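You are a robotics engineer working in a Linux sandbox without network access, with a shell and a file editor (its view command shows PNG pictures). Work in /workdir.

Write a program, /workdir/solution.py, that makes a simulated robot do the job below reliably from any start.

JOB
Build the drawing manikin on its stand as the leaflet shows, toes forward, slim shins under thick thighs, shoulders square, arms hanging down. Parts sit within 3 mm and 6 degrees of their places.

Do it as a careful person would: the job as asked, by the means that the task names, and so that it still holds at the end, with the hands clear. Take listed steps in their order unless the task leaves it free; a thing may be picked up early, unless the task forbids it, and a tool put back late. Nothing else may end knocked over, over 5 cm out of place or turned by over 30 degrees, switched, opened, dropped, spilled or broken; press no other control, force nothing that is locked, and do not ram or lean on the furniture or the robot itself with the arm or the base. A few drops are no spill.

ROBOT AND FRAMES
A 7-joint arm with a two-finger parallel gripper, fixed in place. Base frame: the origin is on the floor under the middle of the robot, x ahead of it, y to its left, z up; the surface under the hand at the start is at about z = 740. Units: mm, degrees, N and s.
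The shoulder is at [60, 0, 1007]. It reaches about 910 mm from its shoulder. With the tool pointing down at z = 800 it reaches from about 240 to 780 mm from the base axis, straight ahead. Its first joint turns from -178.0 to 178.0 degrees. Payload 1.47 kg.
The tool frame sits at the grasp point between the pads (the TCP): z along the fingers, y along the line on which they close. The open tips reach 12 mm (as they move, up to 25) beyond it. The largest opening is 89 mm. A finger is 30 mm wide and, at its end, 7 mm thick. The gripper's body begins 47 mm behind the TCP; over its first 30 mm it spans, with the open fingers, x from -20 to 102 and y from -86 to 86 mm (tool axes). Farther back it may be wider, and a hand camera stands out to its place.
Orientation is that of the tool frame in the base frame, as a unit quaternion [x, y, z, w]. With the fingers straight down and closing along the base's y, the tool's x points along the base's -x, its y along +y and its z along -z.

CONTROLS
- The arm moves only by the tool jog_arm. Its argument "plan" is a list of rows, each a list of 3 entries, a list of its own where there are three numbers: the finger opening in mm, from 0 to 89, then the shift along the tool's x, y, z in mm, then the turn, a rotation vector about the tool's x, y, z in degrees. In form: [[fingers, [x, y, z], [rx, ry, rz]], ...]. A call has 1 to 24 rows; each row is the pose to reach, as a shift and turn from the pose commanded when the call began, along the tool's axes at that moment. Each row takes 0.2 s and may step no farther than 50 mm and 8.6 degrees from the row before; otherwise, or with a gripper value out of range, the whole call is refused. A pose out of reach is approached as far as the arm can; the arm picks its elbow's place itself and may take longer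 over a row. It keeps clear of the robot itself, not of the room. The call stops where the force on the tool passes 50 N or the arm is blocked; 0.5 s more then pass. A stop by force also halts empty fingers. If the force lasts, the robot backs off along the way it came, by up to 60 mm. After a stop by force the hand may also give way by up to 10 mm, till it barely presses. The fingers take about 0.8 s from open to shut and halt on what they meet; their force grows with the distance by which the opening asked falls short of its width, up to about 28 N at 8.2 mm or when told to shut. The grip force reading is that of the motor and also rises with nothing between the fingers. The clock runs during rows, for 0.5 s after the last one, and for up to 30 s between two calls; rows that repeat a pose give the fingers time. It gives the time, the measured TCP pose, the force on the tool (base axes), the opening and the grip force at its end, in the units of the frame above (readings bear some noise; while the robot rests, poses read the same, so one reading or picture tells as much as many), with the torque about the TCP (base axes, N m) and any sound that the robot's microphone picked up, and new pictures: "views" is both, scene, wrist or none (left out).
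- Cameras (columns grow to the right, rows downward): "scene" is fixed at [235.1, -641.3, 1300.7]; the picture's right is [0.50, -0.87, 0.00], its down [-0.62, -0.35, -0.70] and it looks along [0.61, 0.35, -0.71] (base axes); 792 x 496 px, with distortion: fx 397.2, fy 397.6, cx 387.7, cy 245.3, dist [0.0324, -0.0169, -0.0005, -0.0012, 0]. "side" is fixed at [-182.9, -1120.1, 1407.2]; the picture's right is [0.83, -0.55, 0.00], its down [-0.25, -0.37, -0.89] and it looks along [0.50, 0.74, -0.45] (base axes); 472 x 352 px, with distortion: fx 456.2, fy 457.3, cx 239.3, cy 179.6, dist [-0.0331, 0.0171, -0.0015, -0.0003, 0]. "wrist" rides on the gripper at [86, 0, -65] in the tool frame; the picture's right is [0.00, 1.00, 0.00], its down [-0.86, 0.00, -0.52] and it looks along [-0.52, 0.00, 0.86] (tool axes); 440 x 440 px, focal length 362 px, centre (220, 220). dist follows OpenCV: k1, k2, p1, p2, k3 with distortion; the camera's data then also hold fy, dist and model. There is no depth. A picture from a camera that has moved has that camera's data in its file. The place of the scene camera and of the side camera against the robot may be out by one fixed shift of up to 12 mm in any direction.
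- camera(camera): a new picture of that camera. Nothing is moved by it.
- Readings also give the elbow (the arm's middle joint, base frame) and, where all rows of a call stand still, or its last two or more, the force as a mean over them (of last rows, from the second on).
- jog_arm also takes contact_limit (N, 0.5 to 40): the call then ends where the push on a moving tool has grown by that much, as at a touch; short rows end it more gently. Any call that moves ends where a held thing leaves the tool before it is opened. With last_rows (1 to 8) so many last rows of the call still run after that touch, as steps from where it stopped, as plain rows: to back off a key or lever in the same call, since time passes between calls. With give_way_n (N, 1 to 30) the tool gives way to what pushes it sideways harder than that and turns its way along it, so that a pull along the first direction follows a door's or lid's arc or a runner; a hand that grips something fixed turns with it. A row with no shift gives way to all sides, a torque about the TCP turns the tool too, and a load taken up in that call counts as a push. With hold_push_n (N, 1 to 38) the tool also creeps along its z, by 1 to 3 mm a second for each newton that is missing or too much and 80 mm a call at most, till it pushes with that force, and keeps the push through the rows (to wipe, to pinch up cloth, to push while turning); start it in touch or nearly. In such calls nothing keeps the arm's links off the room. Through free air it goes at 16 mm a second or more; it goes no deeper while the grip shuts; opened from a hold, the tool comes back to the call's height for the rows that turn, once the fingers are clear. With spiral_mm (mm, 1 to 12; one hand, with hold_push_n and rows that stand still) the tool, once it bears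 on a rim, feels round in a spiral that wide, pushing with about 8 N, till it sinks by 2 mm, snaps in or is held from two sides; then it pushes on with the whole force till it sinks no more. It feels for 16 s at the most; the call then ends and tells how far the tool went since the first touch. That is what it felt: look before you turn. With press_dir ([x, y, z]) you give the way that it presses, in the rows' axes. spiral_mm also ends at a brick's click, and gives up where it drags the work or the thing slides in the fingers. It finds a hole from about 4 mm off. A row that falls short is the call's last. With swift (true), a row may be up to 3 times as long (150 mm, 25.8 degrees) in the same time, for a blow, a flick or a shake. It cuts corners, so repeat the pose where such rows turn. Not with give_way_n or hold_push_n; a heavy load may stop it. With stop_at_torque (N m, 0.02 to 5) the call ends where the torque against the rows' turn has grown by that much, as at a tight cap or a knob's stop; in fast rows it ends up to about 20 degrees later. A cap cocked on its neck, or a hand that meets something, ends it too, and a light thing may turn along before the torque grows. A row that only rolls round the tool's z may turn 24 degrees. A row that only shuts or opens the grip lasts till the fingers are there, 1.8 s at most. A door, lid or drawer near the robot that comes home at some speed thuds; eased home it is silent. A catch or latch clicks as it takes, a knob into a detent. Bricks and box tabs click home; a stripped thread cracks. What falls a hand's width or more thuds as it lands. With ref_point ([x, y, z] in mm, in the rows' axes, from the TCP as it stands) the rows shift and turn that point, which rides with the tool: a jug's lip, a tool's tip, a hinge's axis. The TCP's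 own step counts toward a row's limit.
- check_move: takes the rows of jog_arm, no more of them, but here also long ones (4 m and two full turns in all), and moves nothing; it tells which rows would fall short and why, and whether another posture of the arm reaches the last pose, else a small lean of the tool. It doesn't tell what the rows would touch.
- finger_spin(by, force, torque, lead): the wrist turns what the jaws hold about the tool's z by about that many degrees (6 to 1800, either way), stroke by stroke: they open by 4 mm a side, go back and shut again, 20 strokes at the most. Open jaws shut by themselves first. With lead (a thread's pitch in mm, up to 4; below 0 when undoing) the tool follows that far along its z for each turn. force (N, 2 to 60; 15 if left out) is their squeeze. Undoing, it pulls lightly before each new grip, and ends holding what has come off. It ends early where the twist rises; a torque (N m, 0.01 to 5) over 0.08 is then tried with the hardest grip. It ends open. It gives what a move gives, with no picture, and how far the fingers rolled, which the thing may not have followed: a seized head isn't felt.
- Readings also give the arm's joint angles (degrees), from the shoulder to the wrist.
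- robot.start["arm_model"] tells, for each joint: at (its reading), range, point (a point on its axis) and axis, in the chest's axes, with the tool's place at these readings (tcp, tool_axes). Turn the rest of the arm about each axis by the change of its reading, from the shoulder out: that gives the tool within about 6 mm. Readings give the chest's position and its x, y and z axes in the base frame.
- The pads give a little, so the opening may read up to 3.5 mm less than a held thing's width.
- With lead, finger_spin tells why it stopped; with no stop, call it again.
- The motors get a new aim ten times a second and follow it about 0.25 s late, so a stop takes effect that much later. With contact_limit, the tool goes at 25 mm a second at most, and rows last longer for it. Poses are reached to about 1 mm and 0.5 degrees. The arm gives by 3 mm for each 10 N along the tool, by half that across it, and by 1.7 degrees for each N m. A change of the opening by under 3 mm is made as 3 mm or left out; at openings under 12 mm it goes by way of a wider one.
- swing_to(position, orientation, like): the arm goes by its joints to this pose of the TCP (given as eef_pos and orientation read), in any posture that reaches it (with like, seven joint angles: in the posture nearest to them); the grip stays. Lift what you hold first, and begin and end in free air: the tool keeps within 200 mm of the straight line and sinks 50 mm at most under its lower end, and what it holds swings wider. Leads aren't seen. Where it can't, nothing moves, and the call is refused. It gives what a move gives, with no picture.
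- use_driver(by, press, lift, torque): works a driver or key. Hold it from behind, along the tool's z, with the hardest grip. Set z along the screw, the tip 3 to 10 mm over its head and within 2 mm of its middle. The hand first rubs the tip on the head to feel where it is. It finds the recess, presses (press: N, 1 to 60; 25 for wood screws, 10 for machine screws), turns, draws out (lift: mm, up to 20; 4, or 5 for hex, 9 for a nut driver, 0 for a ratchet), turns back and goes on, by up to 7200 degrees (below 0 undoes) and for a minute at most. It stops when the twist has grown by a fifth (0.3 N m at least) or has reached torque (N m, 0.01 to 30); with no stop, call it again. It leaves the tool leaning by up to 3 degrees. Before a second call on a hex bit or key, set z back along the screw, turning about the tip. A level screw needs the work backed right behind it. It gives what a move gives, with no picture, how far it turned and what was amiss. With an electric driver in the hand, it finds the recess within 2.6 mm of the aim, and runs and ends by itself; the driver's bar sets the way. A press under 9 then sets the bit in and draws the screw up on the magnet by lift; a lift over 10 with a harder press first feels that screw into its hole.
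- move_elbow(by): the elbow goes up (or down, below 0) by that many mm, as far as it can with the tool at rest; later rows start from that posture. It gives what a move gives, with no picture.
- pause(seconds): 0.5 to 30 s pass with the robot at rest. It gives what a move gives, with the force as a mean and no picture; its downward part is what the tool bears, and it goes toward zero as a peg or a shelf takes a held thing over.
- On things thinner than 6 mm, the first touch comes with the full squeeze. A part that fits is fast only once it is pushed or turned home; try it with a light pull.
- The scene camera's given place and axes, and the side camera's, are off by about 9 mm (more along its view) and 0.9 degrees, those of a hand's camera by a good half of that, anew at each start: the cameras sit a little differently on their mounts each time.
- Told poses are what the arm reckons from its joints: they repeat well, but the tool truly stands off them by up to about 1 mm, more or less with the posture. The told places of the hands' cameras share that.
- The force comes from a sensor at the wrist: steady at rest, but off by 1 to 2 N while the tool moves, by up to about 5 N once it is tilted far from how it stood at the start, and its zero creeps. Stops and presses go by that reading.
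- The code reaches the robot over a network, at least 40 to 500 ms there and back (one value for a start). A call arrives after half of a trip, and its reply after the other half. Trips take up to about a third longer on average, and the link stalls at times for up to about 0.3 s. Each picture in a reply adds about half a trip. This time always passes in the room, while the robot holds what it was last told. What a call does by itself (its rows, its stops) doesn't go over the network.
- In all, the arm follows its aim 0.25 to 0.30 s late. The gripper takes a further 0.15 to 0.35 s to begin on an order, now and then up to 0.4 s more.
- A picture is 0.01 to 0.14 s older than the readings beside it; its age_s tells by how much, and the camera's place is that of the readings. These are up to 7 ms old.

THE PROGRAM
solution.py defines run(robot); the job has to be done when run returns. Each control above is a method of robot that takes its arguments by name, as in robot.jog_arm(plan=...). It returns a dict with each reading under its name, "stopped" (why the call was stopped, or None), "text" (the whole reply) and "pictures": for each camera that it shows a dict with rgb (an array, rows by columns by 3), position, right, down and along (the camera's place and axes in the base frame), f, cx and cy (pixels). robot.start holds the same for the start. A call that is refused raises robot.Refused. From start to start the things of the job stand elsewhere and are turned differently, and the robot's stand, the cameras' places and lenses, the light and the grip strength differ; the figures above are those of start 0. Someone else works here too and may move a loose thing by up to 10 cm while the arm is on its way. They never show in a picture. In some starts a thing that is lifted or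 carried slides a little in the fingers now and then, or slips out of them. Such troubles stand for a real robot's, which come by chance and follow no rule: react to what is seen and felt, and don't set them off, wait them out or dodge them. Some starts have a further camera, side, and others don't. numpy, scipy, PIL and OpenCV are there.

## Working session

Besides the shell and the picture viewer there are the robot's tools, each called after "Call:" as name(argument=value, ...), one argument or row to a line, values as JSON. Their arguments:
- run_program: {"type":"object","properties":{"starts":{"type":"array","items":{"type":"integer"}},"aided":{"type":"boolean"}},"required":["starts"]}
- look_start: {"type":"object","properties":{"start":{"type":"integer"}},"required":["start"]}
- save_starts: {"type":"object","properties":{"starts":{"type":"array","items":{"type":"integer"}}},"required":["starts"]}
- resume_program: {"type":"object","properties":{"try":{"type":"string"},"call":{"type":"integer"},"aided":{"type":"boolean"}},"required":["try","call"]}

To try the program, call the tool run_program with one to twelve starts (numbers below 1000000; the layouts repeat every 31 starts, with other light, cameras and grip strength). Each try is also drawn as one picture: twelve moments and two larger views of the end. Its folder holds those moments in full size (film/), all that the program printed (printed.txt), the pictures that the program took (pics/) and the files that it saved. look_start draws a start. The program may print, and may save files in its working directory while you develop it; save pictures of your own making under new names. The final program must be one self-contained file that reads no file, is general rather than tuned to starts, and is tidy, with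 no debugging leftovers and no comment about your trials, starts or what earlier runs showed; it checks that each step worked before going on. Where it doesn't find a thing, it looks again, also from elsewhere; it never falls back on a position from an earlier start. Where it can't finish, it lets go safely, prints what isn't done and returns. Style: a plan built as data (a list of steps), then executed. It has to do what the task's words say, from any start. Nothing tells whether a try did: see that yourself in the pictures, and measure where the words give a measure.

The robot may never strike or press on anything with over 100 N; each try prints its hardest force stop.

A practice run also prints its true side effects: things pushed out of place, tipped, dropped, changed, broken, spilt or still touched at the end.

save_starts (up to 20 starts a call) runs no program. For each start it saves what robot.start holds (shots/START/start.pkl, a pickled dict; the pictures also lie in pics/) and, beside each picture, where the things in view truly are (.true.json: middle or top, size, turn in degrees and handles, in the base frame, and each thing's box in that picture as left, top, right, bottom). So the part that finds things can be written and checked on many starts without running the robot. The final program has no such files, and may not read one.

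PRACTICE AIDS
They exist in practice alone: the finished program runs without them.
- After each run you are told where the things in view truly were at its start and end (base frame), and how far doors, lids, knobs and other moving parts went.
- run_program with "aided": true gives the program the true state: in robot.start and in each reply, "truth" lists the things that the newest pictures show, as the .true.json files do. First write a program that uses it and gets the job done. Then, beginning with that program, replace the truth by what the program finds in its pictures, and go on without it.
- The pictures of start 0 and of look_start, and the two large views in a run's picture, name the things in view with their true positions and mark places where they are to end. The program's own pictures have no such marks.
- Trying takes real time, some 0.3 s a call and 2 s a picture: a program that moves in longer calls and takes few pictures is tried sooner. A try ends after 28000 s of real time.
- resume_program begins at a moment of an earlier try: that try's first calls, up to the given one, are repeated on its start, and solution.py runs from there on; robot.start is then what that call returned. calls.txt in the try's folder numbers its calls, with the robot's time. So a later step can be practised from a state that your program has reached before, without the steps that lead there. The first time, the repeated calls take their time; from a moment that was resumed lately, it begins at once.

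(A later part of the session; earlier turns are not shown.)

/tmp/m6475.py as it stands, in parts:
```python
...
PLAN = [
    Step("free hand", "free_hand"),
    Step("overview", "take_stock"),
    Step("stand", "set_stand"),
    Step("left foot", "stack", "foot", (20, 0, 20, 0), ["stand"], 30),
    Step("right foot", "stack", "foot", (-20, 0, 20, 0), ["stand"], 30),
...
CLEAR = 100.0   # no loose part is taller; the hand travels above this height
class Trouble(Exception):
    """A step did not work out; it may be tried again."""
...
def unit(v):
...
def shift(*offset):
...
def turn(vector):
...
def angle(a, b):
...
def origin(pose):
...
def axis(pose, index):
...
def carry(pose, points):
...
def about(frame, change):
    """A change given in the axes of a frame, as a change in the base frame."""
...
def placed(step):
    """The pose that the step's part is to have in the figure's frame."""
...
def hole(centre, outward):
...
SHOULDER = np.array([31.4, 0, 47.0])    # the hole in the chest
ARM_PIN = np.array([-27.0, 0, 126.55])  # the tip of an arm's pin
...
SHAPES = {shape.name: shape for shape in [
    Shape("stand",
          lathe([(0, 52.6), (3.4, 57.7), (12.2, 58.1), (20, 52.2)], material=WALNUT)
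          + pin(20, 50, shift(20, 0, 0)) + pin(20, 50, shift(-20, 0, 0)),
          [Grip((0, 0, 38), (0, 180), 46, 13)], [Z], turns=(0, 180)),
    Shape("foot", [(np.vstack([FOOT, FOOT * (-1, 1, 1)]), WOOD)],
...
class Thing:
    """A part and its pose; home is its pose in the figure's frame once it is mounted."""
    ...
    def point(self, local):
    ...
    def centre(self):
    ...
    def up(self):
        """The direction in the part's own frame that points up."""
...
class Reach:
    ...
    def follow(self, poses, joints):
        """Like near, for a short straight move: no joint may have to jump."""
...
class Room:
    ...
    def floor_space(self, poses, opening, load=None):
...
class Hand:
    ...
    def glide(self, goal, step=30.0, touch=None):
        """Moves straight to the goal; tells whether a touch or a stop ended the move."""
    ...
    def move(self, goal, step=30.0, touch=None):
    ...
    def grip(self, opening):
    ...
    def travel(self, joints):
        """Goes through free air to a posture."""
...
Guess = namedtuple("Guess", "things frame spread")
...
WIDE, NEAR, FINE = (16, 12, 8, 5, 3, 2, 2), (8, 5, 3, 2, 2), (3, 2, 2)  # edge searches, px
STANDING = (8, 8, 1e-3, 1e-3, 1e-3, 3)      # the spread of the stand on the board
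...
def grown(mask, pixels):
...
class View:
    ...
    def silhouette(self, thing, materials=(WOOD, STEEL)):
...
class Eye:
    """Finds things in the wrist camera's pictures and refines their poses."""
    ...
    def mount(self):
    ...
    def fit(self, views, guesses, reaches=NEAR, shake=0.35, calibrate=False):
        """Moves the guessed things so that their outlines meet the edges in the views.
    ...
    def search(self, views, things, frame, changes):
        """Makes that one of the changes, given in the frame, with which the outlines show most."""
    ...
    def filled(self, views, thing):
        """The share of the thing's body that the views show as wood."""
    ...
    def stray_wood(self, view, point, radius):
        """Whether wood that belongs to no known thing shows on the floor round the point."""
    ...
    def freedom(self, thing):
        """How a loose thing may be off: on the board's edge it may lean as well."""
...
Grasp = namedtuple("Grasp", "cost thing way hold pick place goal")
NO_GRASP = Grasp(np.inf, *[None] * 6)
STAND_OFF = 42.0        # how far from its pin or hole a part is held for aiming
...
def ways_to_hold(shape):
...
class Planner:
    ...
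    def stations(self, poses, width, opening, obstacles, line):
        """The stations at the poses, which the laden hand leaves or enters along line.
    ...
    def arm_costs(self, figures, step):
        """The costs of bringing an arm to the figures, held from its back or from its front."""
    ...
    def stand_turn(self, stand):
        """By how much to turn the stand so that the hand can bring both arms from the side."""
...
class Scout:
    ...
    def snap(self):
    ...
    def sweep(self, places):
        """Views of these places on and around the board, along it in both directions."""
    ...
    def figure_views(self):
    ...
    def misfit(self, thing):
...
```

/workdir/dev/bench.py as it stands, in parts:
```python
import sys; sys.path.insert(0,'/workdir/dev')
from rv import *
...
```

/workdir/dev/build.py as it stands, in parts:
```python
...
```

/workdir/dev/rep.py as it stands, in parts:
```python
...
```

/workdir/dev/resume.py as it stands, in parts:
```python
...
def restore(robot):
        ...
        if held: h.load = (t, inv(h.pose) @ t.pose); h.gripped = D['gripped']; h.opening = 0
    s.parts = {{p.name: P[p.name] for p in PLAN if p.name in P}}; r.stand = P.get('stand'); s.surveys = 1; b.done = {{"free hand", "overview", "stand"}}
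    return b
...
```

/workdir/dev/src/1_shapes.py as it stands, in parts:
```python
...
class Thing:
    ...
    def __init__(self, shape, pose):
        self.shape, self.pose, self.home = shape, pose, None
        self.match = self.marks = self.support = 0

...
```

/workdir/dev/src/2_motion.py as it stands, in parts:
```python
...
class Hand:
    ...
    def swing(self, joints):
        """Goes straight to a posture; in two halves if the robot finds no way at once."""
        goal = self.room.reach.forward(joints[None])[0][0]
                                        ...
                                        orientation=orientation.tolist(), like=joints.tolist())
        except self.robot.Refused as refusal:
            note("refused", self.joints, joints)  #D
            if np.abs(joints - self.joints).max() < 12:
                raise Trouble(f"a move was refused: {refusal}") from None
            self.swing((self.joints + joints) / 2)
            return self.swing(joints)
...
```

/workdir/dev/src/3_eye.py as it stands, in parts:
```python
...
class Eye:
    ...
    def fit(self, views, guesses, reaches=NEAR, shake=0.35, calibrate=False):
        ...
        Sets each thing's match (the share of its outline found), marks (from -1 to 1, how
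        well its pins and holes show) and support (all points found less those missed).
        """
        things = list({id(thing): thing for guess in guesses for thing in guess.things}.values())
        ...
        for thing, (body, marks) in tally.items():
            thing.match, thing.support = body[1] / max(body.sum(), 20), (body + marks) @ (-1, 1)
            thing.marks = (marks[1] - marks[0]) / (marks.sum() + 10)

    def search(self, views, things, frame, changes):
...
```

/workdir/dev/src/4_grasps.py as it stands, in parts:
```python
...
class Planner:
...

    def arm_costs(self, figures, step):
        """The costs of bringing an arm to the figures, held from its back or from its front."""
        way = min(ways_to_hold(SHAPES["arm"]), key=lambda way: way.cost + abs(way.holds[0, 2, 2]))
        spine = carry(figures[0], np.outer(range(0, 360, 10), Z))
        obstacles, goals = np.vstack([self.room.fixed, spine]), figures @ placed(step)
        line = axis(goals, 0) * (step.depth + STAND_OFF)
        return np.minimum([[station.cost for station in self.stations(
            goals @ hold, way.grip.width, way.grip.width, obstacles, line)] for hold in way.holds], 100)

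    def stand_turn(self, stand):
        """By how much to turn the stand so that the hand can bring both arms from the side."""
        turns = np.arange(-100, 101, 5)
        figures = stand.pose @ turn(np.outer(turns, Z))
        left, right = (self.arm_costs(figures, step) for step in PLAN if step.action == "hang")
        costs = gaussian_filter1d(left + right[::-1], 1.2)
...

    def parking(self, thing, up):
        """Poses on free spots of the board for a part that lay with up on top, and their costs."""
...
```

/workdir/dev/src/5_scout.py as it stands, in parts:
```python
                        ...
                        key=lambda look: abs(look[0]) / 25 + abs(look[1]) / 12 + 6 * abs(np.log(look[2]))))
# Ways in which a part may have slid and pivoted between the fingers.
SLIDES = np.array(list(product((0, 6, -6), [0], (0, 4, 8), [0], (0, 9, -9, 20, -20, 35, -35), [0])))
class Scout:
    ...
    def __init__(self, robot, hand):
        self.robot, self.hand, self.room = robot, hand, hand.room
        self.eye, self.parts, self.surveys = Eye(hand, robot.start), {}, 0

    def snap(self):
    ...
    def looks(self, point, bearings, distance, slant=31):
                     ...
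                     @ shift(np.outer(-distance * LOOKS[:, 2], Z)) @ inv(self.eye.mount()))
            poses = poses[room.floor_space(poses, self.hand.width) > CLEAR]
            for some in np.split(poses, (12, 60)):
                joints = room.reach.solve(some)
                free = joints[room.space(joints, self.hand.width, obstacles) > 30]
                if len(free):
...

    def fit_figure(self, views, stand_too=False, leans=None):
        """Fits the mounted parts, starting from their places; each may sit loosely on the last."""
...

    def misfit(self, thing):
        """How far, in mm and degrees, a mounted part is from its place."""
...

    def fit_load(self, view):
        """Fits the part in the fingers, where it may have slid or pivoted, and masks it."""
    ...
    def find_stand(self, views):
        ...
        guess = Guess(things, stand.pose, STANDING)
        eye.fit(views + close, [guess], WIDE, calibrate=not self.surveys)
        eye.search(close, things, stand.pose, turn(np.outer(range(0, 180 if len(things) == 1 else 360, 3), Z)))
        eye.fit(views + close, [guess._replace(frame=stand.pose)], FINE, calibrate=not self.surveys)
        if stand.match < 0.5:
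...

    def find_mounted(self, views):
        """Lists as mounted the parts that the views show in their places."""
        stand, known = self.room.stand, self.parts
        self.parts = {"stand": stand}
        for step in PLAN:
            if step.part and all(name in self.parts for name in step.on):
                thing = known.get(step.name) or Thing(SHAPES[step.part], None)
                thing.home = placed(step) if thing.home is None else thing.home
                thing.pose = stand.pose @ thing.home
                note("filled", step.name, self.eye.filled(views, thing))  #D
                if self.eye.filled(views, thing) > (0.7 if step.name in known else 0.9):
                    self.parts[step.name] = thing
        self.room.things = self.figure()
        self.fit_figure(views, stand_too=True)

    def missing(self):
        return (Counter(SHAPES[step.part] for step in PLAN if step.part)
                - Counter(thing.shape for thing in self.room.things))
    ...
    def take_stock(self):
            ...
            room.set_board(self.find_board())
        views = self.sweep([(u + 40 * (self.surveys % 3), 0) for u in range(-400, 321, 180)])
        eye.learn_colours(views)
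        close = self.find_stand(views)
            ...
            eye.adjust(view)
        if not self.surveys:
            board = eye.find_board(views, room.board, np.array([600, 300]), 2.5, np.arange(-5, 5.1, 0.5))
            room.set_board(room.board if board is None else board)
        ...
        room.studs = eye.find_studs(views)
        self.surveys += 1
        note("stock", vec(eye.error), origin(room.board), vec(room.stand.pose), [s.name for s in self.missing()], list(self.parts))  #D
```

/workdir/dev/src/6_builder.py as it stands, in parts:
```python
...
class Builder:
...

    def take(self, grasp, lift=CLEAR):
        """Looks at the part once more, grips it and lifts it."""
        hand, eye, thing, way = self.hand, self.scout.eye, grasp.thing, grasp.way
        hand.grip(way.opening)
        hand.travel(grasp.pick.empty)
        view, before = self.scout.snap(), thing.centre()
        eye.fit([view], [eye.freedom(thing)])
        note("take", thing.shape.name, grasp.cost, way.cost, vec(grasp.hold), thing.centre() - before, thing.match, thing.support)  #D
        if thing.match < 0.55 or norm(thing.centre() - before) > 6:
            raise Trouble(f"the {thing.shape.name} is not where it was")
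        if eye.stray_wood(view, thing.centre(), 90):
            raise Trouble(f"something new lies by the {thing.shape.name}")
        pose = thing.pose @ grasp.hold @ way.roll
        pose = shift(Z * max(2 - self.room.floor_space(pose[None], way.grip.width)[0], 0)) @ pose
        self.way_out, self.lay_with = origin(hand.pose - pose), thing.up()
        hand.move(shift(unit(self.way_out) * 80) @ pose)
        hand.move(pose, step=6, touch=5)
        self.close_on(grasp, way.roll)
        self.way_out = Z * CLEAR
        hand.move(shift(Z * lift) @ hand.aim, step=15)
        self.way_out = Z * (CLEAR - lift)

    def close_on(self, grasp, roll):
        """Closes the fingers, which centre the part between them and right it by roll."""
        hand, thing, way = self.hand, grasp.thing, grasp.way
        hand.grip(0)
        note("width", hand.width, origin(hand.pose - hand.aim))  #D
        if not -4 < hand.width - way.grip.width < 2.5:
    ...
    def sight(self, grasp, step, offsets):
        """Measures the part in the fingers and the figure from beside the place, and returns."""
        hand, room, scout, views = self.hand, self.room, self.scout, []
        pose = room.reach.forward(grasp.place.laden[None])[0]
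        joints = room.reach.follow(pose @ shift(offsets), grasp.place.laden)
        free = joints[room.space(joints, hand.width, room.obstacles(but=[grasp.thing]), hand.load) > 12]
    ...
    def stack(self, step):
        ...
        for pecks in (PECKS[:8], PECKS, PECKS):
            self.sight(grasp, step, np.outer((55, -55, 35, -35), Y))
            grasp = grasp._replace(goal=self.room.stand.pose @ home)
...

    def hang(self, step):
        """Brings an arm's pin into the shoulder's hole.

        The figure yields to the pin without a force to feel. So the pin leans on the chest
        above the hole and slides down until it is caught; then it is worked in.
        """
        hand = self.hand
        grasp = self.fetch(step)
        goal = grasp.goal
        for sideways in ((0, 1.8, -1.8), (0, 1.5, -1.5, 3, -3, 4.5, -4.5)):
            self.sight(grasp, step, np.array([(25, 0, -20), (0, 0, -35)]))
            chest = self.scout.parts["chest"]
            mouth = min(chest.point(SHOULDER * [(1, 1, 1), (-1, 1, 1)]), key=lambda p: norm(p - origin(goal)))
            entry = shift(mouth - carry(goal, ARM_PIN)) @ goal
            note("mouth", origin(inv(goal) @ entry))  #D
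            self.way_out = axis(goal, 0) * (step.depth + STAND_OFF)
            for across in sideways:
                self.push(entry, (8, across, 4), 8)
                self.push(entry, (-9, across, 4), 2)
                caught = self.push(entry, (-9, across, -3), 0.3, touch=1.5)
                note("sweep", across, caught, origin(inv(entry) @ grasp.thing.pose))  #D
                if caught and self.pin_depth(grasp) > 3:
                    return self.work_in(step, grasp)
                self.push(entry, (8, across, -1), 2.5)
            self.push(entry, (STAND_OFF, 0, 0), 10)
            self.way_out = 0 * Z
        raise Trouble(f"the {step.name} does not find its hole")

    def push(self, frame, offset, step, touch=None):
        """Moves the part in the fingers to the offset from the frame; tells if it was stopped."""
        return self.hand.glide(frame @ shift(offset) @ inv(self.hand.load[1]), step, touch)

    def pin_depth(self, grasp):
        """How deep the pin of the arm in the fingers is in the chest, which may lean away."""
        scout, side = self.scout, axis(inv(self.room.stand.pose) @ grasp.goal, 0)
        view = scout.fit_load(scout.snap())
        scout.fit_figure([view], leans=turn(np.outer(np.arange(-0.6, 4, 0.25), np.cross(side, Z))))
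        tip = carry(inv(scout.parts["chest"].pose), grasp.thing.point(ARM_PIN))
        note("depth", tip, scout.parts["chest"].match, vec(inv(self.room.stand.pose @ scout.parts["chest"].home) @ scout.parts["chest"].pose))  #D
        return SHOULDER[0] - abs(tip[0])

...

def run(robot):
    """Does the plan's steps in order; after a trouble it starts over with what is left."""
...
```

```bash
cd /workdir/dev; export OMP_NUM_THREADS=1; cat > tmp/e1.py <<'E'
import sys; sys.path.insert(0,'/workdir/dev')
from rep import *
rep(1,"self.match = self.marks = self.support = 0","self.match = self.marks = self.support = self.missed = 0")
rep(2,'''        """Goes straight to a posture; in two halves if the robot finds no way at once."""''',
'''        """Goes straight to a posture; in halves, or at last by rows, if the robot refuses."""''',
'''        except self.robot.Refused as refusal:''','''        except self.robot.Refused:''',
'''                raise Trouble(f"a move was refused: {refusal}") from None
''','''                return self.move(goal)
''')
rep(3,'''        well its pins and holes show) and support (all points found less those missed).
''','''        well its pins and holes show), missed (how many points were not found) and support
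        (the points found less those missed).
''','''            thing.match, thing.support = body[1] / max(body.sum(), 20), (body + marks) @ (-1, 1)
            thing.marks = (marks[1] - marks[0]) / (marks.sum() + 10)
''','''            thing.match = body[1] / max(body.sum(), 20)
            thing.marks = (marks[1] - marks[0]) / (marks.sum() + 10)
            thing.missed, thing.support = body[0] + marks[0], (body + marks) @ (-1, 1)
''')
between(4,"    def arm_costs(","    def stand_turn(",'''    def arm_costs(self, figures, step):
        """The costs of bringing an arm to the figures, held from its back or from its front.

        The elbow has flats, and the arm may roll onto one of them as the fingers close.
        """
        way = min(ways_to_hold(SHAPES["arm"]), key=lambda way: way.cost + abs(way.holds[0, 2, 2]))
        spine = carry(figures[0], np.outer(range(0, 360, 10), Z))
        obstacles, goals = np.vstack([self.room.fixed, spine]), figures @ placed(step)
        line, width = axis(goals, 0) * (step.depth + STAND_OFF), way.grip.width
        costs = [[station.cost for station in self.stations(goals @ hold, width, width, obstacles, line)]
                 for hold in [*way.holds, *turn(np.outer((-13, 13), Z)) @ way.holds]]
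        return np.minimum(np.reshape(costs, (2, 2, -1)), 100).mean(0)

''')
rep(4,'''    def parking(self, thing, up):''','''    def mounted_grasp(self, thing):
        """The cheapest grasp of a mounted part, to set it right."""
        obstacles, goal = self.room.obstacles(but=[thing]), self.room.stand.pose @ thing.home
        line, best = axis(goal, 0) * 30 if thing.shape.name == "arm" else Z, NO_GRASP
        for way in sorted(ways_to_hold(thing.shape), key=lambda way: way.cost):
            if way.cost < best.cost:
                picks = self.stations(thing.pose @ way.holds, way.grip.width, way.opening, obstacles, line)
                for hold, pick in zip(way.holds, picks):
                    cost = way.cost + pick.cost + angle(axis(pick.pose, 2), -Z) / 3
                    if cost < best.cost:
                        best = Grasp(cost, thing, way, hold, pick, pick, goal)
        if best is NO_GRASP:
            raise Trouble(f"the {thing.shape.name} is out of the hand's reach")
        return best

    def parking(self, thing, up):''')
rep(5,'''# Ways in which a part may have slid''','''# The heights of the figure's joints, and how far each may lean forwards or backwards.
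JOINTS, BENDS = (300, 238, 184, 106, 36), (0, 0.6, -0.6, 1.2, -1.2, 1.8, -1.8, 2.4, -2.4)
# Ways in which a part may have slid''',
'''        self.eye, self.parts, self.surveys = Eye(hand, robot.start), {}, 0
''','''        self.eye, self.parts = Eye(hand, robot.start), {}
        self.sweeps, self.calibrated = 0, False
''',
'''            poses = poses[room.floor_space(poses, self.hand.width) > CLEAR]
''','''            apart = norm((origin(poses @ self.eye.mount()) - room.reach.shoulder)[:, :2], axis=1) > 225
            poses = poses[apart & (room.floor_space(poses, self.hand.width) > CLEAR)]
''',
"self.hand.width, obstacles) > 30]","self.hand.width, obstacles) > 40]",
"        eye.fit(views + close, [guess], WIDE, calibrate=not self.surveys)","        eye.fit(views + close, [guess], WIDE, calibrate=not self.calibrated)",
"FINE, calibrate=not self.surveys)","FINE, calibrate=not self.calibrated)",
'''        views = self.sweep([(u + 40 * (self.surveys % 3), 0) for u in range(-400, 321, 180)])
''','''        self.sweeps += 1
        views = self.sweep([(u + 40 * ((self.sweeps - 1) % 3), 0) for u in range(-400, 321, 180)])
''',
'''        if not self.surveys:
            board =''','''        if not self.calibrated:
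            board =''',
'''        if not self.surveys:
            guesses''','''        if not self.calibrated:
            guesses''',"        self.surveys += 1\n","        self.calibrated = True\n")
between(5,"    def fit_figure(","    def misfit(",'''    def fit_figure(self, views, stand_too=False):
        """Fits the mounted parts; if they are not in their places, as those of a bent figure."""
        start, supports = self.room.stand.pose, {}
        for bend in BENDS:
            supports[bend] = self.fit_bent(views, start, bend, stand_too)
            if all(thing.missed < 20 + thing.support for thing in self.figure()[1:]):
                return
        note("bends", list(supports.values()))  #D
        self.fit_bent(views, start, max(BENDS, key=lambda bend: supports[bend] - 15 * abs(bend)), stand_too)

    def fit_bent(self, views, start, bend, stand_too):
        """Fits the figure from a first guess; each part may sit loosely on the one below."""
        things = self.figure()
        for thing in things:
            thing.pose = thing.home
            for height in JOINTS:
                if height < thing.centre()[2]:
                    thing.pose = about(shift(Z * height), turn(X * bend)) @ thing.pose
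            thing.pose = start @ thing.pose
        guesses = [Guess(things, start, STANDING)] if stand_too else []
        for number, thing in list(enumerate(things))[1:]:
            guesses.append(Guess([thing], thing.pose, (0.4, 0.4, 0.5, 1.5, 1.5, 4)))
            if thing.shape is not things[number - 1].shape and thing.shape.name != "arm":
                frame = start @ shift(0, 0, origin(thing.home)[2])
                guesses.append(Guess(things[number:], frame, (0.5, 0.5, 0.2, 0.7, 0.7, 0.7)))
        self.eye.fit(views, guesses, WIDE)
        return sum(thing.support for thing in things[1:])

''')
between(5,"    def find_mounted(","    def missing(",'''    def find_mounted(self, views):
        """Lists as mounted the parts that the views show in their places."""
        self.fit_figure(views, stand_too=True)
        stand, known = self.room.stand, self.parts
        self.parts = {"stand": stand}
        for step in PLAN:
            if step.part and all(name in self.parts for name in step.on):
                thing = known.get(step.name) or Thing(SHAPES[step.part], stand.pose @ placed(step))
                thing.home = placed(step) if thing.home is None else thing.home
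                note("filled", step.name, self.eye.filled(views, thing))  #D
                if self.eye.filled(views, thing) > (0.7 if step.name in known else 0.9):
                    self.parts[step.name] = thing
        self.room.things = [thing for thing in self.room.things if thing.home is None] + self.figure()
        if list(self.parts) != list(known):
            self.fit_figure(views, stand_too=True)

''')
between(6,"    def take(self","    def close_on(",'''    def take(self, grasp, lift=CLEAR):
        """Looks at the part once more, grips it and lifts it."""
        hand, eye, thing, way = self.hand, self.scout.eye, grasp.thing, grasp.way
        hand.grip(way.opening)
        hand.travel(grasp.pick.empty)
        view, before = self.scout.snap(), thing.centre()
        if thing in self.scout.figure()[1:]:
            self.scout.fit_figure([view])
        else:
            eye.fit([view], [eye.freedom(thing)])
            if eye.stray_wood(view, thing.centre(), 90):
                raise Trouble(f"something new lies by the {thing.shape.name}")
        note("take", thing.shape.name, grasp.cost, way.cost, vec(grasp.hold), thing.centre() - before, thing.match, thing.support)  #D
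        if thing.match < 0.55 or norm(thing.centre() - before) > 6:
            raise Trouble(f"the {thing.shape.name} is not where it was")
        pose = thing.pose @ grasp.hold @ way.roll
        pose = shift(Z * max(2 - self.room.floor_space(pose[None], way.grip.width)[0], 0)) @ pose
        self.way_out, self.lay_with = origin(hand.pose - pose), thing.up()
        hand.move(shift(unit(self.way_out) * min(80, norm(self.way_out))) @ pose)
        hand.move(pose, step=6, touch=5)
        self.close_on(grasp, way.roll)
        if lift:
            self.way_out = Z * CLEAR
            hand.move(shift(Z * lift) @ hand.aim, step=15)
            self.way_out = Z * (CLEAR - lift)

''')
rep(6,'''        """Measures the part in the fingers and the figure from beside the place, and returns."""''',
'''        """Measures the part in the fingers and the figure, from two offsets and from the start."""''',
"room.reach.follow(pose @ shift(offsets), grasp.place.laden)","room.reach.follow(pose @ offsets, grasp.place.laden)",
"self.sight(grasp, step, np.outer((55, -55, 35, -35), Y))","self.sight(grasp, step, shift(np.outer((55, -55, 35, -35), Y)))")
between(6,"    def hang(self","def run(",'''    def hang(self, step):
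        """Brings an arm's pin into the shoulder's hole.

        The figure yields to the pin without a force to feel, so the camera has to tell
        whether the pin is in. It sees least well how far forward the hole is.
        """
        grasp = self.fetch(step)
        goal, inward = grasp.goal, np.cross(Z, -grasp.hold[0, :3])
        offsets = shift(15, 0, -10) @ turn(np.outer((32, 24, 16, 8, 0), inward))
        for aside in (0, 0, 1.5, -1.5, 2.8, -2.8):
            self.sight(grasp, step, offsets)
            holes = self.scout.parts["chest"].point(SHOULDER * [(1, 1, 1), (-1, 1, 1)])
            mouth = min(holes, key=lambda point: norm(point - origin(goal)))
            entry = shift(mouth - carry(goal, ARM_PIN)) @ goal @ shift(Y * aside)
            note("mouth", aside, origin(inv(goal) @ entry))  #D
            self.way_out = axis(goal, 0) * (step.depth + STAND_OFF)
            self.push(entry, (5, 0, 0), 8)
            note("before", origin(inv(entry) @ grasp.thing.pose))  #D
            self.ease(entry, -6)
            if self.pin_gap(grasp) < step.depth - 3:
                return self.work_in(step, grasp)
            self.push(entry, (5, 0, 0), 1)
            self.push(entry, (STAND_OFF, 0, 0), 10)
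            self.way_out = 0 * Z
        raise Trouble(f"the {step.name} does not find its hole")

    def push(self, frame, offset, step, touch=None):
        """Moves the part in the fingers to the offset from the frame; tells if it was stopped."""
        return self.hand.glide(frame @ shift(offset) @ inv(self.hand.load[1]), step, touch)

    def ease(self, frame, along):
        """Leans the arm's pin on the figure and moves it up and down a little.

        Whenever the pin comes level with the hole, the figure's weight slides it farther on.
        """
        self.push(frame, (along, 0, 0), 1.2)
        for rise in (1.6, -1.2, 1, 0):
            stop = self.push(frame, (along, 0, rise), 0.35, touch=3)  #D
            note("ease", rise, stop, origin(inv(frame) @ self.hand.load[0].pose))  #D
            continue  #D
            self.push(frame, (along, 0, rise), 0.35, touch=3)

    def pin_gap(self, grasp):
        """How much of the pin of the arm in the fingers shows outside the chest."""
        scout, arm = self.scout, grasp.thing
        view, upper = scout.snap(), [scout.parts["chest"], scout.parts["head"]]
        view.blocked |= grown(view.silhouette(arm), 4)
        figure = arm.pose @ inv(grasp.goal) @ self.room.stand.pose
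        for thing in scout.figure()[3:]:
            thing.pose = figure @ thing.home
        scout.eye.search([view], upper, arm.pose, shift(np.outer(np.arange(1, -21, -0.4), X)))
        gap = -origin(inv(arm.pose) @ (upper[0].pose - figure @ upper[0].home))[0]
        note("gap", gap)  #D
        return gap

    def work_in(self, step, grasp):
        """Pushes the caught pin home, which also brings the figure upright."""
        start = shift(Z * origin(grasp.thing.pose - grasp.goal)[2]) @ grasp.goal
        self.ease(start, 4)
        for past in (3, 5, 7):
            self.ease(start, -past)
            self.push(start, (0, 0, 0), 1)
            if self.pin_gap(grasp) < 1.3:
                return self.finish(step, grasp)
        raise Trouble(f"the {step.name} does not go home")

    def inspect(self, step):
        """Looks at the figure from all round, and sets it upright by its head if it leans."""
        scout = self.scout
        for _ in range(3):
            scout.find_mounted(scout.figure_views())
            if self.steps_left() != [step]:
                raise Trouble("a part has come off")
            for name, thing in scout.parts.items():  #D
                note("final", name, vec(inv(self.room.stand.pose @ thing.home) @ thing.pose), scout.misfit(thing), thing.match)  #D
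            amiss = [name for name, thing in scout.parts.items() if not scout.in_place(thing)]
            if not amiss:
                return
            name = amiss[0] if scout.parts[amiss[0]].shape.name == "arm" else "head"
            grasp = self.planner.mounted_grasp(scout.parts[name])
            self.take(grasp, lift=0)
            self.push(grasp.goal, (0, 0, 0), 1, touch=4)
            self.leave()
        raise Trouble("not in place: " + ", ".join(amiss))


''')
rep(5,'''    def fit_load(self''','''    def in_place(self, thing):
        return np.less(self.misfit(thing), (2.5, 5.5)).all()

    def fit_load(self''')
E
python tmp/e1.py; sed -i 's/s.surveys = 1/s.sweeps, s.calibrated = 1, True/' resume.py
cat > tmp/f3.py <<'E'
import sys; sys.path.insert(0,'/workdir/dev')
from bench import *
vis.note=lambda *a:print(*map(fmt,a))
for n in (100,101,107,108,109,111,131,132,133):
    b,v=state('029_6',n); b.scout.snap=lambda:v; t=b.hand.load[0]; st=PLAN[13 if n<102 else 14]
    b0,v0=state('029_6',{100:99,101:99}.get(n,106 if n<120 else 130)); vis.note=lambda *a:0; b0.scout.fit_load(v0); b.hand.load=(t,b0.hand.load[1]); t.pose=b.hand.pose@b.hand.load[1]
    g=Grasp(0,t,None,None,None,None,b.room.stand.pose@placed(st)); t0=time.time()
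    T={x['name'][8:]:x for x in b.truth}; a=min((x for x in b.truth if 'arm' in x['name']),key=lambda x:norm(x['centre']-mid(t)))
    print(n,'gap %.1f'%b.pin_gap(g),'true %.1f'%(norm(np.subtract(a['centre'],T['chest']['centre'])[:2])-32.3),'%.1fs'%(time.time()-t0))
E
python tmp/f3.py; grep -n "" ../runs/029_start0/notes.txt | sed -n '/STEP left arm/,/STEP overview/p' | grep -E "sight|TROUBLE" | cut -c1-120
```

```text
100 gap 9.8 true 9.1 0.4s
101 gap 0.6 true -0.1 0.4s
107 gap 17.4 true 17.3 0.3s
108 gap 7.0 true 7.0 0.3s
109 gap -0.2 true 0.1 0.4s
111 gap -0.2 true -0.1 0.5s
131 gap 17.8 true 17.3 0.3s
132 gap 15.8 true 16.0 0.5s
133 gap 18.2 true 16.4 0.5s
200:1457  86 sight 3 ((chest [ 0.1  -0.18 -0.47 -0.24  0.37  0.94] 0.90 172.00))
214:1621  92 sight 3 ((chest [ 0.74  0.21 -0.22 -0.74  0.07 -2.13] 0.91 170.00))
229:1891  95 TROUBLE the left arm does not find its hole
```

```bash
cd /workdir/dev; export OMP_NUM_THREADS=1; grep -H -m1 -E "filled left foot" ../runs/029_start[0459]/notes.txt | cut -c1-80;  grep -H -E "filled (head|chest)" ../runs/029_start[0459]/notes.txt | cut -c1-80 | head -12; cat > tmp/f3.py <<'E'
import sys; sys.path.insert(0,'/workdir/dev')
from bench import *
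vis.note=lambda *a:a[0]=='bends' and print(*map(fmt,a))
for run in ['029_0','029_4','029_5','029_9','029_6']:
    L=open(rd(run)+'/notes.txt').readlines()
    n=[int(l.split()[1]) for l in L if 'filled head' in l][0]
    b,v=state(run,n); V=[getview(b,run,k) for k in range(n-3,n+1)]; t0=time.time(); T=b.truth
    b.scout.find_mounted(V); st=b.room.stand.pose
    print(run,n,'%.0fs'%(time.time()-t0),len(b.scout.parts))
    for name in ('hips','chest','head'):
        t=b.scout.parts.get(name)
        if t: print('  ',name,vec(inv(st@t.home)@t.pose),'err',err(t,T)@st[:3,:3],'%.2f'%t.match,t.missed,t.support)
E
python tmp/f3.py
```

```text
../runs/029_start0/notes.txt:  75  14 filled left foot 0.01
../runs/029_start4/notes.txt:  79  14 filled left foot 0.01
../runs/029_start5/notes.txt:  79  14 filled left foot 0.00
../runs/029_start9/notes.txt:  73  14 filled left foot 0.00
../runs/029_start0/notes.txt:2070 110 filled chest 0.94
../runs/029_start0/notes.txt:2070 110 filled head 0.57
../runs/029_start0/notes.txt:2276 133 filled chest 0.92
../runs/029_start0/notes.txt:2276 133 filled head 0.53
../runs/029_start4/notes.txt:1863 110 filled chest 0.96
../runs/029_start4/notes.txt:1863 110 filled head 0.86
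../runs/029_start4/notes.txt:2869 146 filled chest 0.89
../runs/029_start4/notes.txt:2869 146 filled head 0.56
../runs/029_start5/notes.txt:1736 114 filled chest 0.86
../runs/029_start5/notes.txt:1736 114 filled head 0.57
../runs/029_start5/notes.txt:2061 151 filled chest 0.86
../runs/029_start5/notes.txt:2061 151 filled head 0.56
029_0 110 2s 11
   hips [ 0.42 -8.72 -0.12  4.66  0.51 -2.01] err [ 0.08 -1.32 -0.24] 0.99 1.0 96.0
   chest [  0.24 -13.46  -0.64   5.19   0.41  -5.82] err [ 0.34 -0.91  0.2 ] 0.97 3.0 98.0
   head [-10.09  16.54  -1.1   -4.2   -2.8   -2.17] err [ 0.03 -1.12 -0.71] 0.96 7.0 148.0
029_4 110 2s 11
   hips [ 0.2  -2.17 -0.6   0.68 -0.03 -4.37] err [-0.62 -0.49 -0.6 ] 0.93 8.0 91.0
   chest [ 0.03 -4.22 -0.44  1.08 -0.04 -3.94] err [-0.15  0.47 -0.45] 0.99 1.0 104.0
   head [-5.28  0.17 -0.77  0.12 -1.19 -2.62] err [-0.61  0.54 -0.27] 1.00 0.0 182.0
029_5 114 1s 11
   hips [ 1.02  8.1  -0.29 -4.36  0.16  0.74] err [-0.27  0.8  -0.38] 0.92 8.0 79.0
   chest [ -1.34 -12.29  -0.37   4.45  -0.35  -0.25] err [-0.69  0.72 -0.48] 1.00 0.0 96.0
   head [-14.96  -7.28  -0.44   2.24  -4.05   2.06] err [-0.69  0.81 -0.03] 1.00 0.0 163.0
029_9 116 2s 11
   hips [ 0.61 -7.8  -0.43  3.84  0.53 -1.78] err [-1.27  0.39 -0.51] 1.00 0.0 109.0
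   chest [  0.58 -11.74  -0.43   3.96   0.39  -4.49] err [-0.78  0.22 -0.52] 0.98 2.0 104.0
   head [ 3.79 15.4  -0.8  -3.81  0.8  -1.28] err [-0.62 -0.1  -0.36] 0.98 4.0 167.0
029_6 126 1s 12
   hips [ 0.19 -0.   -0.5   0.23 -0.07 -0.24] err [-0.13 -0.45 -0.5 ] 0.99 1.0 75.0
   chest [ 0.23 -0.29 -0.58  0.23 -0.75  0.73] err [-0.01  0.14 -0.59] 0.98 1.0 51.0
   head [ 0.2  -0.05 -0.71  0.41 -0.26 -0.49] err [-0.11 -0.12 -0.21] 1.00 0.0 181.0
```

```bash
cd /workdir/dev; cat > tmp/cont.py <<'E'
_run = run
TRIES = 2
def run(robot):
    global Builder
    b = restore(robot); Builder = lambda robot: b
    _run(robot)
E
python resume.py 029_0 82 tmp/cont.py
```

```text
1849 lines
try 029_start0 call 491
```

Call:
resume_program(
  try="029_start0",
  call=491,
  aided=true,
)

```text
start 0: the program ran to its end; ended at 1033 s after 114 calls; force stops 0; side effects: none; picture: runs/030_start0/film.png
truly, at the start (base frame, mm): manikin stand middle [458.0, -176.0, 774.0], turned 94.0 degrees; manikin foot middle [310.0, 126.0, 757.0], turned -130.0 degrees; manikin shin middle [404.0, 42.0, 791.0], turned 139.0 degrees; manikin thigh middle [295.0, 29.0, 795.0], turned -84.0 degrees; manikin foot middle [404.0, -459.0, 757.0], turned 100.0 degrees; manikin shin middle [330.0, -166.0, 791.0], turned 21.0 degrees; manikin thigh middle [584.0, -65.0, 795.0], turned -3.0 degrees; manikin hips middle [454.0, 19.0, 783.0], turned -85.0 degrees; manikin waist ball middle [442.0, 213.0, 759.0], turned 168.0 degrees; manikin chest middle [540.0, -409.0, 787.0], turned 141.0 degrees; manikin head middle [578.0, -288.0, 775.0], turned -145.0 degrees; manikin arm middle [434.0, 264.0, 757.0], turned 91.0 degrees; manikin arm middle [452.0, -509.0, 757.0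], turned -89.0 degrees; manikin work board middle [441.0, -123.0, 750.0], turned -89.0 degrees; manikin leaflet middle [764.0, -80.0, 873.0], turned -80.0 degrees
truly, at the end (base frame, mm): manikin stand middle [457.0, -175.0, 774.0], turned 144.0 degrees; manikin foot middle [466.0, -196.0, 777.0], turned -36.0 degrees; manikin shin middle [441.0, -163.0, 827.0], turned 113.0 degrees; manikin thigh middle [441.0, -163.0, 901.0], turned 93.0 degrees; manikin foot middle [434.0, -173.0, 777.0], turned -35.0 degrees; manikin shin middle [473.0, -186.0, 827.0], turned 82.0 degrees; manikin thigh middle [474.0, -186.0, 901.0], turned 90.0 degrees; manikin hips middle [458.0, -175.0, 967.0], turned -36.0 degrees; manikin waist ball middle [458.0, -175.0, 977.0], turned -7.0 degrees; manikin chest middle [458.0, -175.0, 1025.0], turned 145.0 degrees; manikin head middle [458.0, -175.0, 1075.0], turned 149.0 degrees; manikin arm middle [431.0, -157.0, 975.0], turned 143.0 degrees; manikin arm middle [483.0, -194.0, 975.0], turned -36.0 degrees; manikin work board middle [441.0, -123.0, 750.0], turned -89.0 degrees
The manikin is built.
```

```bash
cd /workdir; cut -c1-150 runs/030_start0/notes.txt; python -c "
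from PIL import Image
im=Image.open('runs/030_start0/film.png'); print(im.size); import os; print(os.listdir('runs/030_start0/film'))"
```

```text
1361   0 STEP left arm
1371   1 take arm 39.15 7.50 [  5.56 -20.76  73.   -58.11 -75.73 -58.11] [0.36 0.2  0.09] 1.00 178.00
1380   1 width 16.50 [ 0.32 -0.42  0.5 ]
1402   2 load arm [ 0.31  0.88  0.45 11.76 -0.33 -0.08] 1.00 0.00 158.00
1409   3 load arm [ 0.28  1.04  0.57 13.05 -0.43 -0.05] 0.97 0.00 151.00
1416   4 load arm [ 0.39  0.99  0.42 12.87 -0.33  0.02] 0.94 0.07 143.00
1417   4 sight 3 ((chest [ 0.63 -1.09 -0.48 -0.32  0.08 -0.29] 0.93 225.00))
1417   4 mouth 0 [17.01  0.67 -0.29]
1422   4 before [ 5.06 -0.69 -0.11]
1439   4 ease 1.60 False [-6.36 -0.04  0.92]
1450   4 ease -1.20 False [-6.12  0.1  -0.76]
1460   4 ease 1 False [-6.14 -0.31  0.56]
1467   4 ease 0 False [-6.36 -0.04 -0.08]
1476   5 gap 11.00
1494   5 ease 1.60 False [ 4.38 -0.24  1.06]
1508   5 ease -1.20 True [ 4.51 -0.1  -0.38]
1518   5 ease 1 False [ 3.23 -0.69  0.56]
1525   5 ease 0 False [ 3.04 -0.75 -0.1 ]
1543   5 ease 1.60 False [-3.42 -0.15  1.06]
1557   5 ease -1.20 True [-3.79  0.   -0.08]
1565   5 ease 1 False [-2.01 -0.05  1.19]
1572   5 ease 0 False [-1.96  0.07  0.54]
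1584   6 gap -0.60
1602   7 after left arm [-2.1  -0.71 -0.68 -0.28  0.84 -0.13] (1.23 0.90) 0.98 128.00
1602   7 STEP right arm
1623   8 take arm 43.98 16.25 [  6.02  22.45  73.    58.11 -75.73  58.11] [0.09 0.55 0.1 ] 1.00 160.00
1632   8 width 16.50 [-0.33 -0.11 -0.3 ]
1659   9 load arm [ -0.08  -1.23   0.49 -10.98  -0.11   0.04] 0.97 0.81 195.00
1665  10 load arm [  0.27  -1.4    0.35 -12.64  -0.13   0.04] 0.97 0.69 192.00
1671  11 load arm [ -0.02  -1.2    0.42 -10.9   -0.04   0.11] 0.91 0.68 168.00
1672  11 sight 3 ((chest [ 0.45 -0.24 -0.12 -0.63 -0.27 -1.91] 0.92 158.00))
1672  11 mouth 0 [17.91 -0.77  0.18]
1677  11 before [ 4.79  0.58 -0.21]
1692  11 ease 1.60 False [-6.43  0.66  1.57]
1704  11 ease -1.20 False [-6.59  0.61 -1.27]
1713  11 ease 1 False [-6.47  0.46  0.99]
1719  11 ease 0 False [-6.2   0.41 -0.21]
1722  12 gap 11.40
1740  12 ease 1.60 False [3.89 0.38 1.97]
1755  12 ease -1.20 True [ 3.66 -0.09 -0.67]
1765  12 ease 1 False [ 4.39 -0.1   0.34]
1772  12 ease 0 False [ 4.45 -0.15  0.36]
1792  12 ease 1.60 False [-2.37 -0.11  1.17]
1806  12 ease -1.20 True [-2.49 -0.4  -0.13]
1815  12 ease 1 False [-2.62  0.67  0.67]
1822  12 ease 0 False [-2.64  0.72 -0.1 ]
1838  13 gap -0.20
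1860  14 after right arm [-0.78  0.99 -0.31  0.38  0.28  2.21] (0.70 2.26) 0.95 118.00
1860  14 STEP last look
1892  18 filled left foot 0.99
1892  18 filled right foot 0.99
1892  18 filled left shin 0.99
1892  18 filled right shin 0.99
1892  18 filled left thigh 0.99
1892  18 filled right thigh 0.99
1892  18 filled hips 0.99
1892  18 filled waist ball 1.00
1892  18 filled chest 0.99
1892  18 filled head 0.95
1892  18 filled left arm 0.91
1892  18 filled right arm 0.97
1892  18 final stand [-0.  0.  0.  0. -0. -0.] (0.00 0.00) 0.98
1892  18 final left foot [ 0.13 -0.2   0.41 -0.96  0.21 -1.68] (0.53 1.94) 0.95
1892  18 final right foot [ 0.07  0.1   0.35 -1.51  0.07 -0.06] (0.63 1.51) 0.90
1892  18 final left shin [-0.27 -0.12 -0.05  0.   -0.25  0.29] (0.44 0.25) 1.00
1892  18 final right shin [ 0.09 -0.16  0.03 -0.19 -0.19 -0.8 ] (0.05 0.27) 1.00
1892  18 final left thigh [-0.29 -0.27 -0.39 -0.15 -0.14 -0.95] (0.58 0.20) 1.00
1892  18 final right thigh [-0.18  0.25 -0.27  0.23  0.21  0.38] (0.29 0.31) 1.00
1892  18 final hips [-0.43  0.14 -0.47  0.04 -0.08 -0.41] (0.66 0.42) 0.60
1892  18 final waist ball [-0.22  0.47 -0.4  -0.01 -0.03  0.24] (0.65 0.03) 0.00
1892  18 final chest [-0.56  0.11 -0.55  0.31 -0.32  0.99] (0.93 1.09) 1.00
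1892  18 final head [ 0.44 -0.13 -0.72  0.12 -0.05  0.04] (0.85 0.13) 0.98
1892  18 final left arm [-0.64 -0.78 -0.68 -0.05  0.55 -0.62] (1.00 0.83) 1.00
1892  18 final right arm [-1.25  1.47 -0.58  0.6   0.14  3.  ] (1.38 3.06) 0.99
(1280, 1000)
['08_669s.png', '10_918s.png', '07_483s.png', '01_34s.png', '00_0s.png', '02_67s.png', '05_253s.png', '09_785s.png', '11_1033s.png', '03_121s.png', '06_351s.png', '04_176s.png']
```

```bash
cd /workdir; python -c "
from PIL import Image
im=Image.open('runs/030_start0/film.png'); im.crop((0,600,1280,1000)).save('/tmp/a.png')"
```

```text
(no output)
```

View /tmp/a.png

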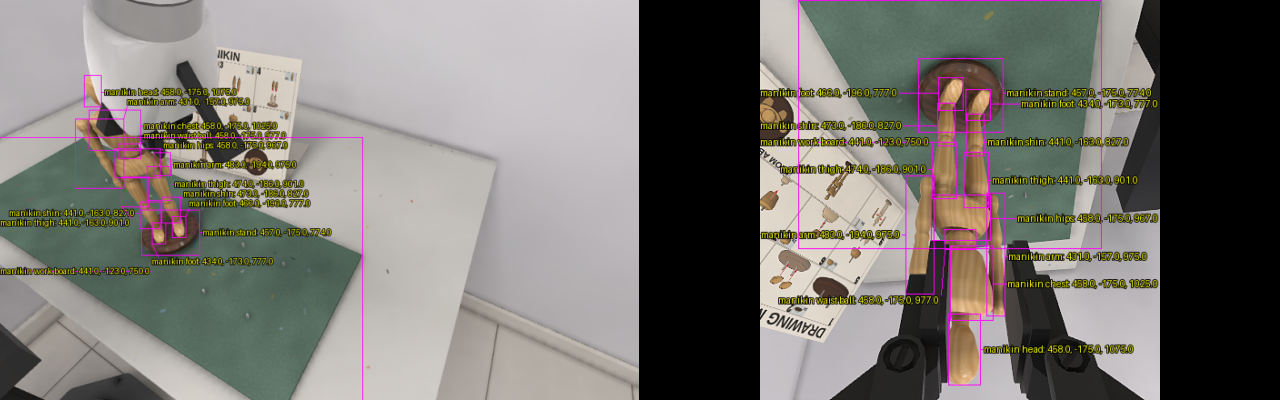

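```bash
cd /workdir; python - <<'E'
import json,glob,numpy as np
out=[]
for s in range(31):
    T={}
    for f in glob.glob(f'shots/{s}/**/*.true.json',recursive=True):
        d=json.load(open(f)); d=d if isinstance(d,list) else d.get('things',d)
        for t in d: T[t['name']]=t
    try:
        a,b=T['manikin stand'],T['manikin work board']; out.append('%d:%d'%(s,(a['yaw']-b['yaw']+180)%360-180))
    except KeyError: out.append(f'{s}:?')
print(*out); print(a)
E
ls /workdir /workdir/dev
```

```text
0:-177 1:? 2:? 3:153 4:-152 5:? 6:155 7:-178 8:-123 9:74 10:-130 11:? 12:37 13:? 14:18 15:0 16:170 17:94 18:-85 19:? 20:-167 21:? 22:-43 23:47 24:74 25:? 26:115 27:-15 28:-175 29:-72 30:?
{'name': 'manikin stand', 'centre': [362.0, 453.0, 774.0], 'size': [114.0, 114.0, 50.0], 'yaw': -116.0, 'tilt': 0, 'foot_top_z': [749.0, 799.0], 'box': [394, 266, 458, 323]}
/workdir:
dev
pics
runs
shots
solution.py
start0

/workdir/dev:
base0.py
bench.py
build.py
crop.py
devtail.py
exp0.py
feat0.py
fit0.pkl
fit0.py
kin0.py
lay.py
lib0.py
mont.py
refit.py
rep.py
resume.py
run1.py
rv.py
shape0.py
shapes.json
shapes_out.json
sheet.py
src
src_029
tail2.py
tmp
truth.py
up.py
vis.py
```

```bash
cd /workdir/dev; python - <<'E'
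import pickle,numpy as np,cv2
ims=[pickle.load(open('/workdir/runs/029_start6/v/%03d.pkl'%n,'rb'))['pic']['rgb'] for n in (11,12,13,14)]
cv2.imwrite('/tmp/a.png',np.hstack([i[110:330,110:330] for i in ims])[...,::-1])
E
```

```text
(no output)
```

View /tmp/a.png

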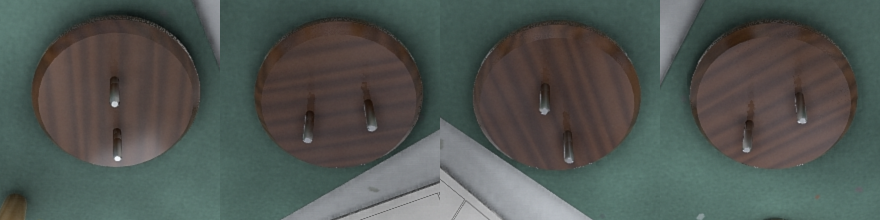

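```bash
cd /workdir/dev; grep -v -E "filled|patch .* (arm|head|chest|hips|thigh|shin|waist)" ../runs/029_start2/notes.txt | cut -c1-170 | sed -n 4,60p
```

```text
  88  14 patch 124 foot [395.73 370.89 757.21] [-0. -0.  1.] 1.01 0.96
 132  14 patch 5 foot [760.   353.98 749.66] [-1.   -0.04 -0.02] 0.43 0.55
 149  14 stock [-7.    1.2   0.05  0.11  0.11  0.31] [424.69 272.2  749.  ] [617.5  104.57 749.     0.     0.   154.61] () (stand)
 149  14 STEP stand
 151  14 turn 0
 151  14 STEP left foot
 184  15 take foot 37.25 7.50 [ -0.     9.    28.89 127.28 127.28  -0.  ] [-0.08  0.33  0.  ] 1.00 64.00
 190  15 width 19.60 [-0.29 -0.51 -0.3 ]
 204  16 load foot [-4.7  -0.05  0.28 -0.44  0.42 -0.96] 0.97 0.63 33.00
 210  17 load foot [-6.94  0.12  0.01 -0.17 -0.15  0.63] 0.47 0.63 38.00
 219  18 load foot [-7.01  0.11  0.15  0.03  0.34  0.55] 0.63 0.63 35.00
 219  18 sight 3 ((stand [-0.  0.  0. -0. -0. -0.] 0.97 1021.00))
 219  18 pins [ 0.  0. 30.] 0
 230  18 peck [0. 0.] [0.19 0.54 0.37]
 237  18 peck [0. 0.] [-0.81 -0.55 -1.3 ]
 245  18 peck [1.5 0. ] [ 2.61  0.05 -0.5 ]
 247  18 TROUBLE the foot slipped in the fingers
 247  18 STEP free hand
 251  18 STEP overview
 323  32 patch 121 foot [341.33 340.92 757.21] [-0. -0.  1.] 1.05 0.99
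 328  32 patch 102 foot [614.02  97.15 779.31] [ 1.   -0.04  0.  ] 0.85 0.95
 338  32 stock [-7.    1.2   0.05  0.11  0.11  0.31] [424.69 272.2  749.  ] [617.49 104.34 749.    -0.     0.   -25.21] () (stand)
 338  32 STEP stand
 339  32 turn 0
 339  32 STEP left foot
 382  33 take foot 28.29 7.50 [ -0.     9.    28.89 127.28 127.28  -0.  ] [-0.1   0.02  0.  ] 1.00 64.00
 390  33 width 19.60 [-0.05  0.24  0.31]
 401  34 load foot [-0.56 -0.05  0.26 -0.37 -0.41 -0.63] 0.92 0.63 36.00
 444  36 take foot 28.54 7.50 [ -0.     9.    28.89 127.28 127.28  -0.  ] [-0.1  -0.48  0.  ] 1.00 64.00
 450  36 width 19.60 [-0.15  0.07  0.07]
 456  37 load foot [-0.13 -0.06  0.28 -0.39 -0.33 -0.45] 0.89 0.63 37.00
 500  39 take foot 28.57 7.50 [ -0.     9.    28.89 127.28 127.28  -0.  ] [0.72 0.06 0.  ] 1.00 64.00
 506  39 width 19.60 [-0.45  0.24  0.05]
 513  40 load foot [-0.33 -0.09  0.26 -0.38 -0.53 -0.46] 0.95 0.63 37.00
 556  42 take foot 28.95 7.50 [ -0.     9.    28.89 127.28 127.28  -0.  ] [-0.2  -0.54  0.  ] 1.00 64.00
 562  42 width 20.10 [0.08 0.16 0.31]
 568  43 load foot [-0.29 -0.04  0.22 -0.3  -0.52 -0.45] 0.90 0.63 39.00
 586  44 TROUBLE there is no good grip on the foot
 586  44 STEP free hand
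 587  44 STEP overview
 653  58 patch 123 foot [512.79 240.5  757.21] [ 0. -0.  1.] 1.06 1.00
 659  58 patch 103 foot [614.02  97.07 779.59] [ 1.   -0.04  0.  ] 0.86 0.97
 671  58 stock [-7.    1.2   0.05  0.11  0.11  0.31] [424.69 272.2  749.  ] [617.52 104.29 749.    -0.     0.   -25.21] () (stand)
 671  58 STEP stand
 671  58 turn 0
 671  58 STEP left foot
 711  59 take foot 23.55 7.50 [ -0.     9.    28.89 127.28 127.28  -0.  ] [-0.19 -0.3   0.  ] 1.00 64.00
 718  59 width 19.60 [-0.02  0.13 -0.29]
 725  60 load foot [-0.58 -0.11  0.16 -0.46 -0.09 -1.55] 1.00 0.47 31.00
 767  62 take foot 24.05 7.50 [ -0.     9.    28.89 127.28 127.28  -0.  ] [ 0.1 -0.   0. ] 1.00 64.00
 773  62 width 19.60 [ 0.75 -0.14 -0.04]
 780  63 load foot [-0.64 -0.08  0.21 -0.52 -0.2  -1.3 ] 1.00 0.52 31.00
 822  65 take foot 23.93 7.50 [ -0.     9.    28.89 127.28 127.28  -0.  ] [0.38 0.23 0.  ] 0.98 64.00
 828  65 width 20.10 [ 0.03 -0.22  0.08]
 834  66 load foot [-0.48 -0.05  0.11 -0.36 -0.35 -1.5 ] 1.00 0.47 31.00
 876  68 take foot 24.53 7.50 [ -0.     9.    28.89 127.28 127.28  -0.  ] [ 0.18 -0.06  0.  ] 1.00 64.00
 882  68 width 20.10 [ 0.17 -0.18 -0.4 ]
```

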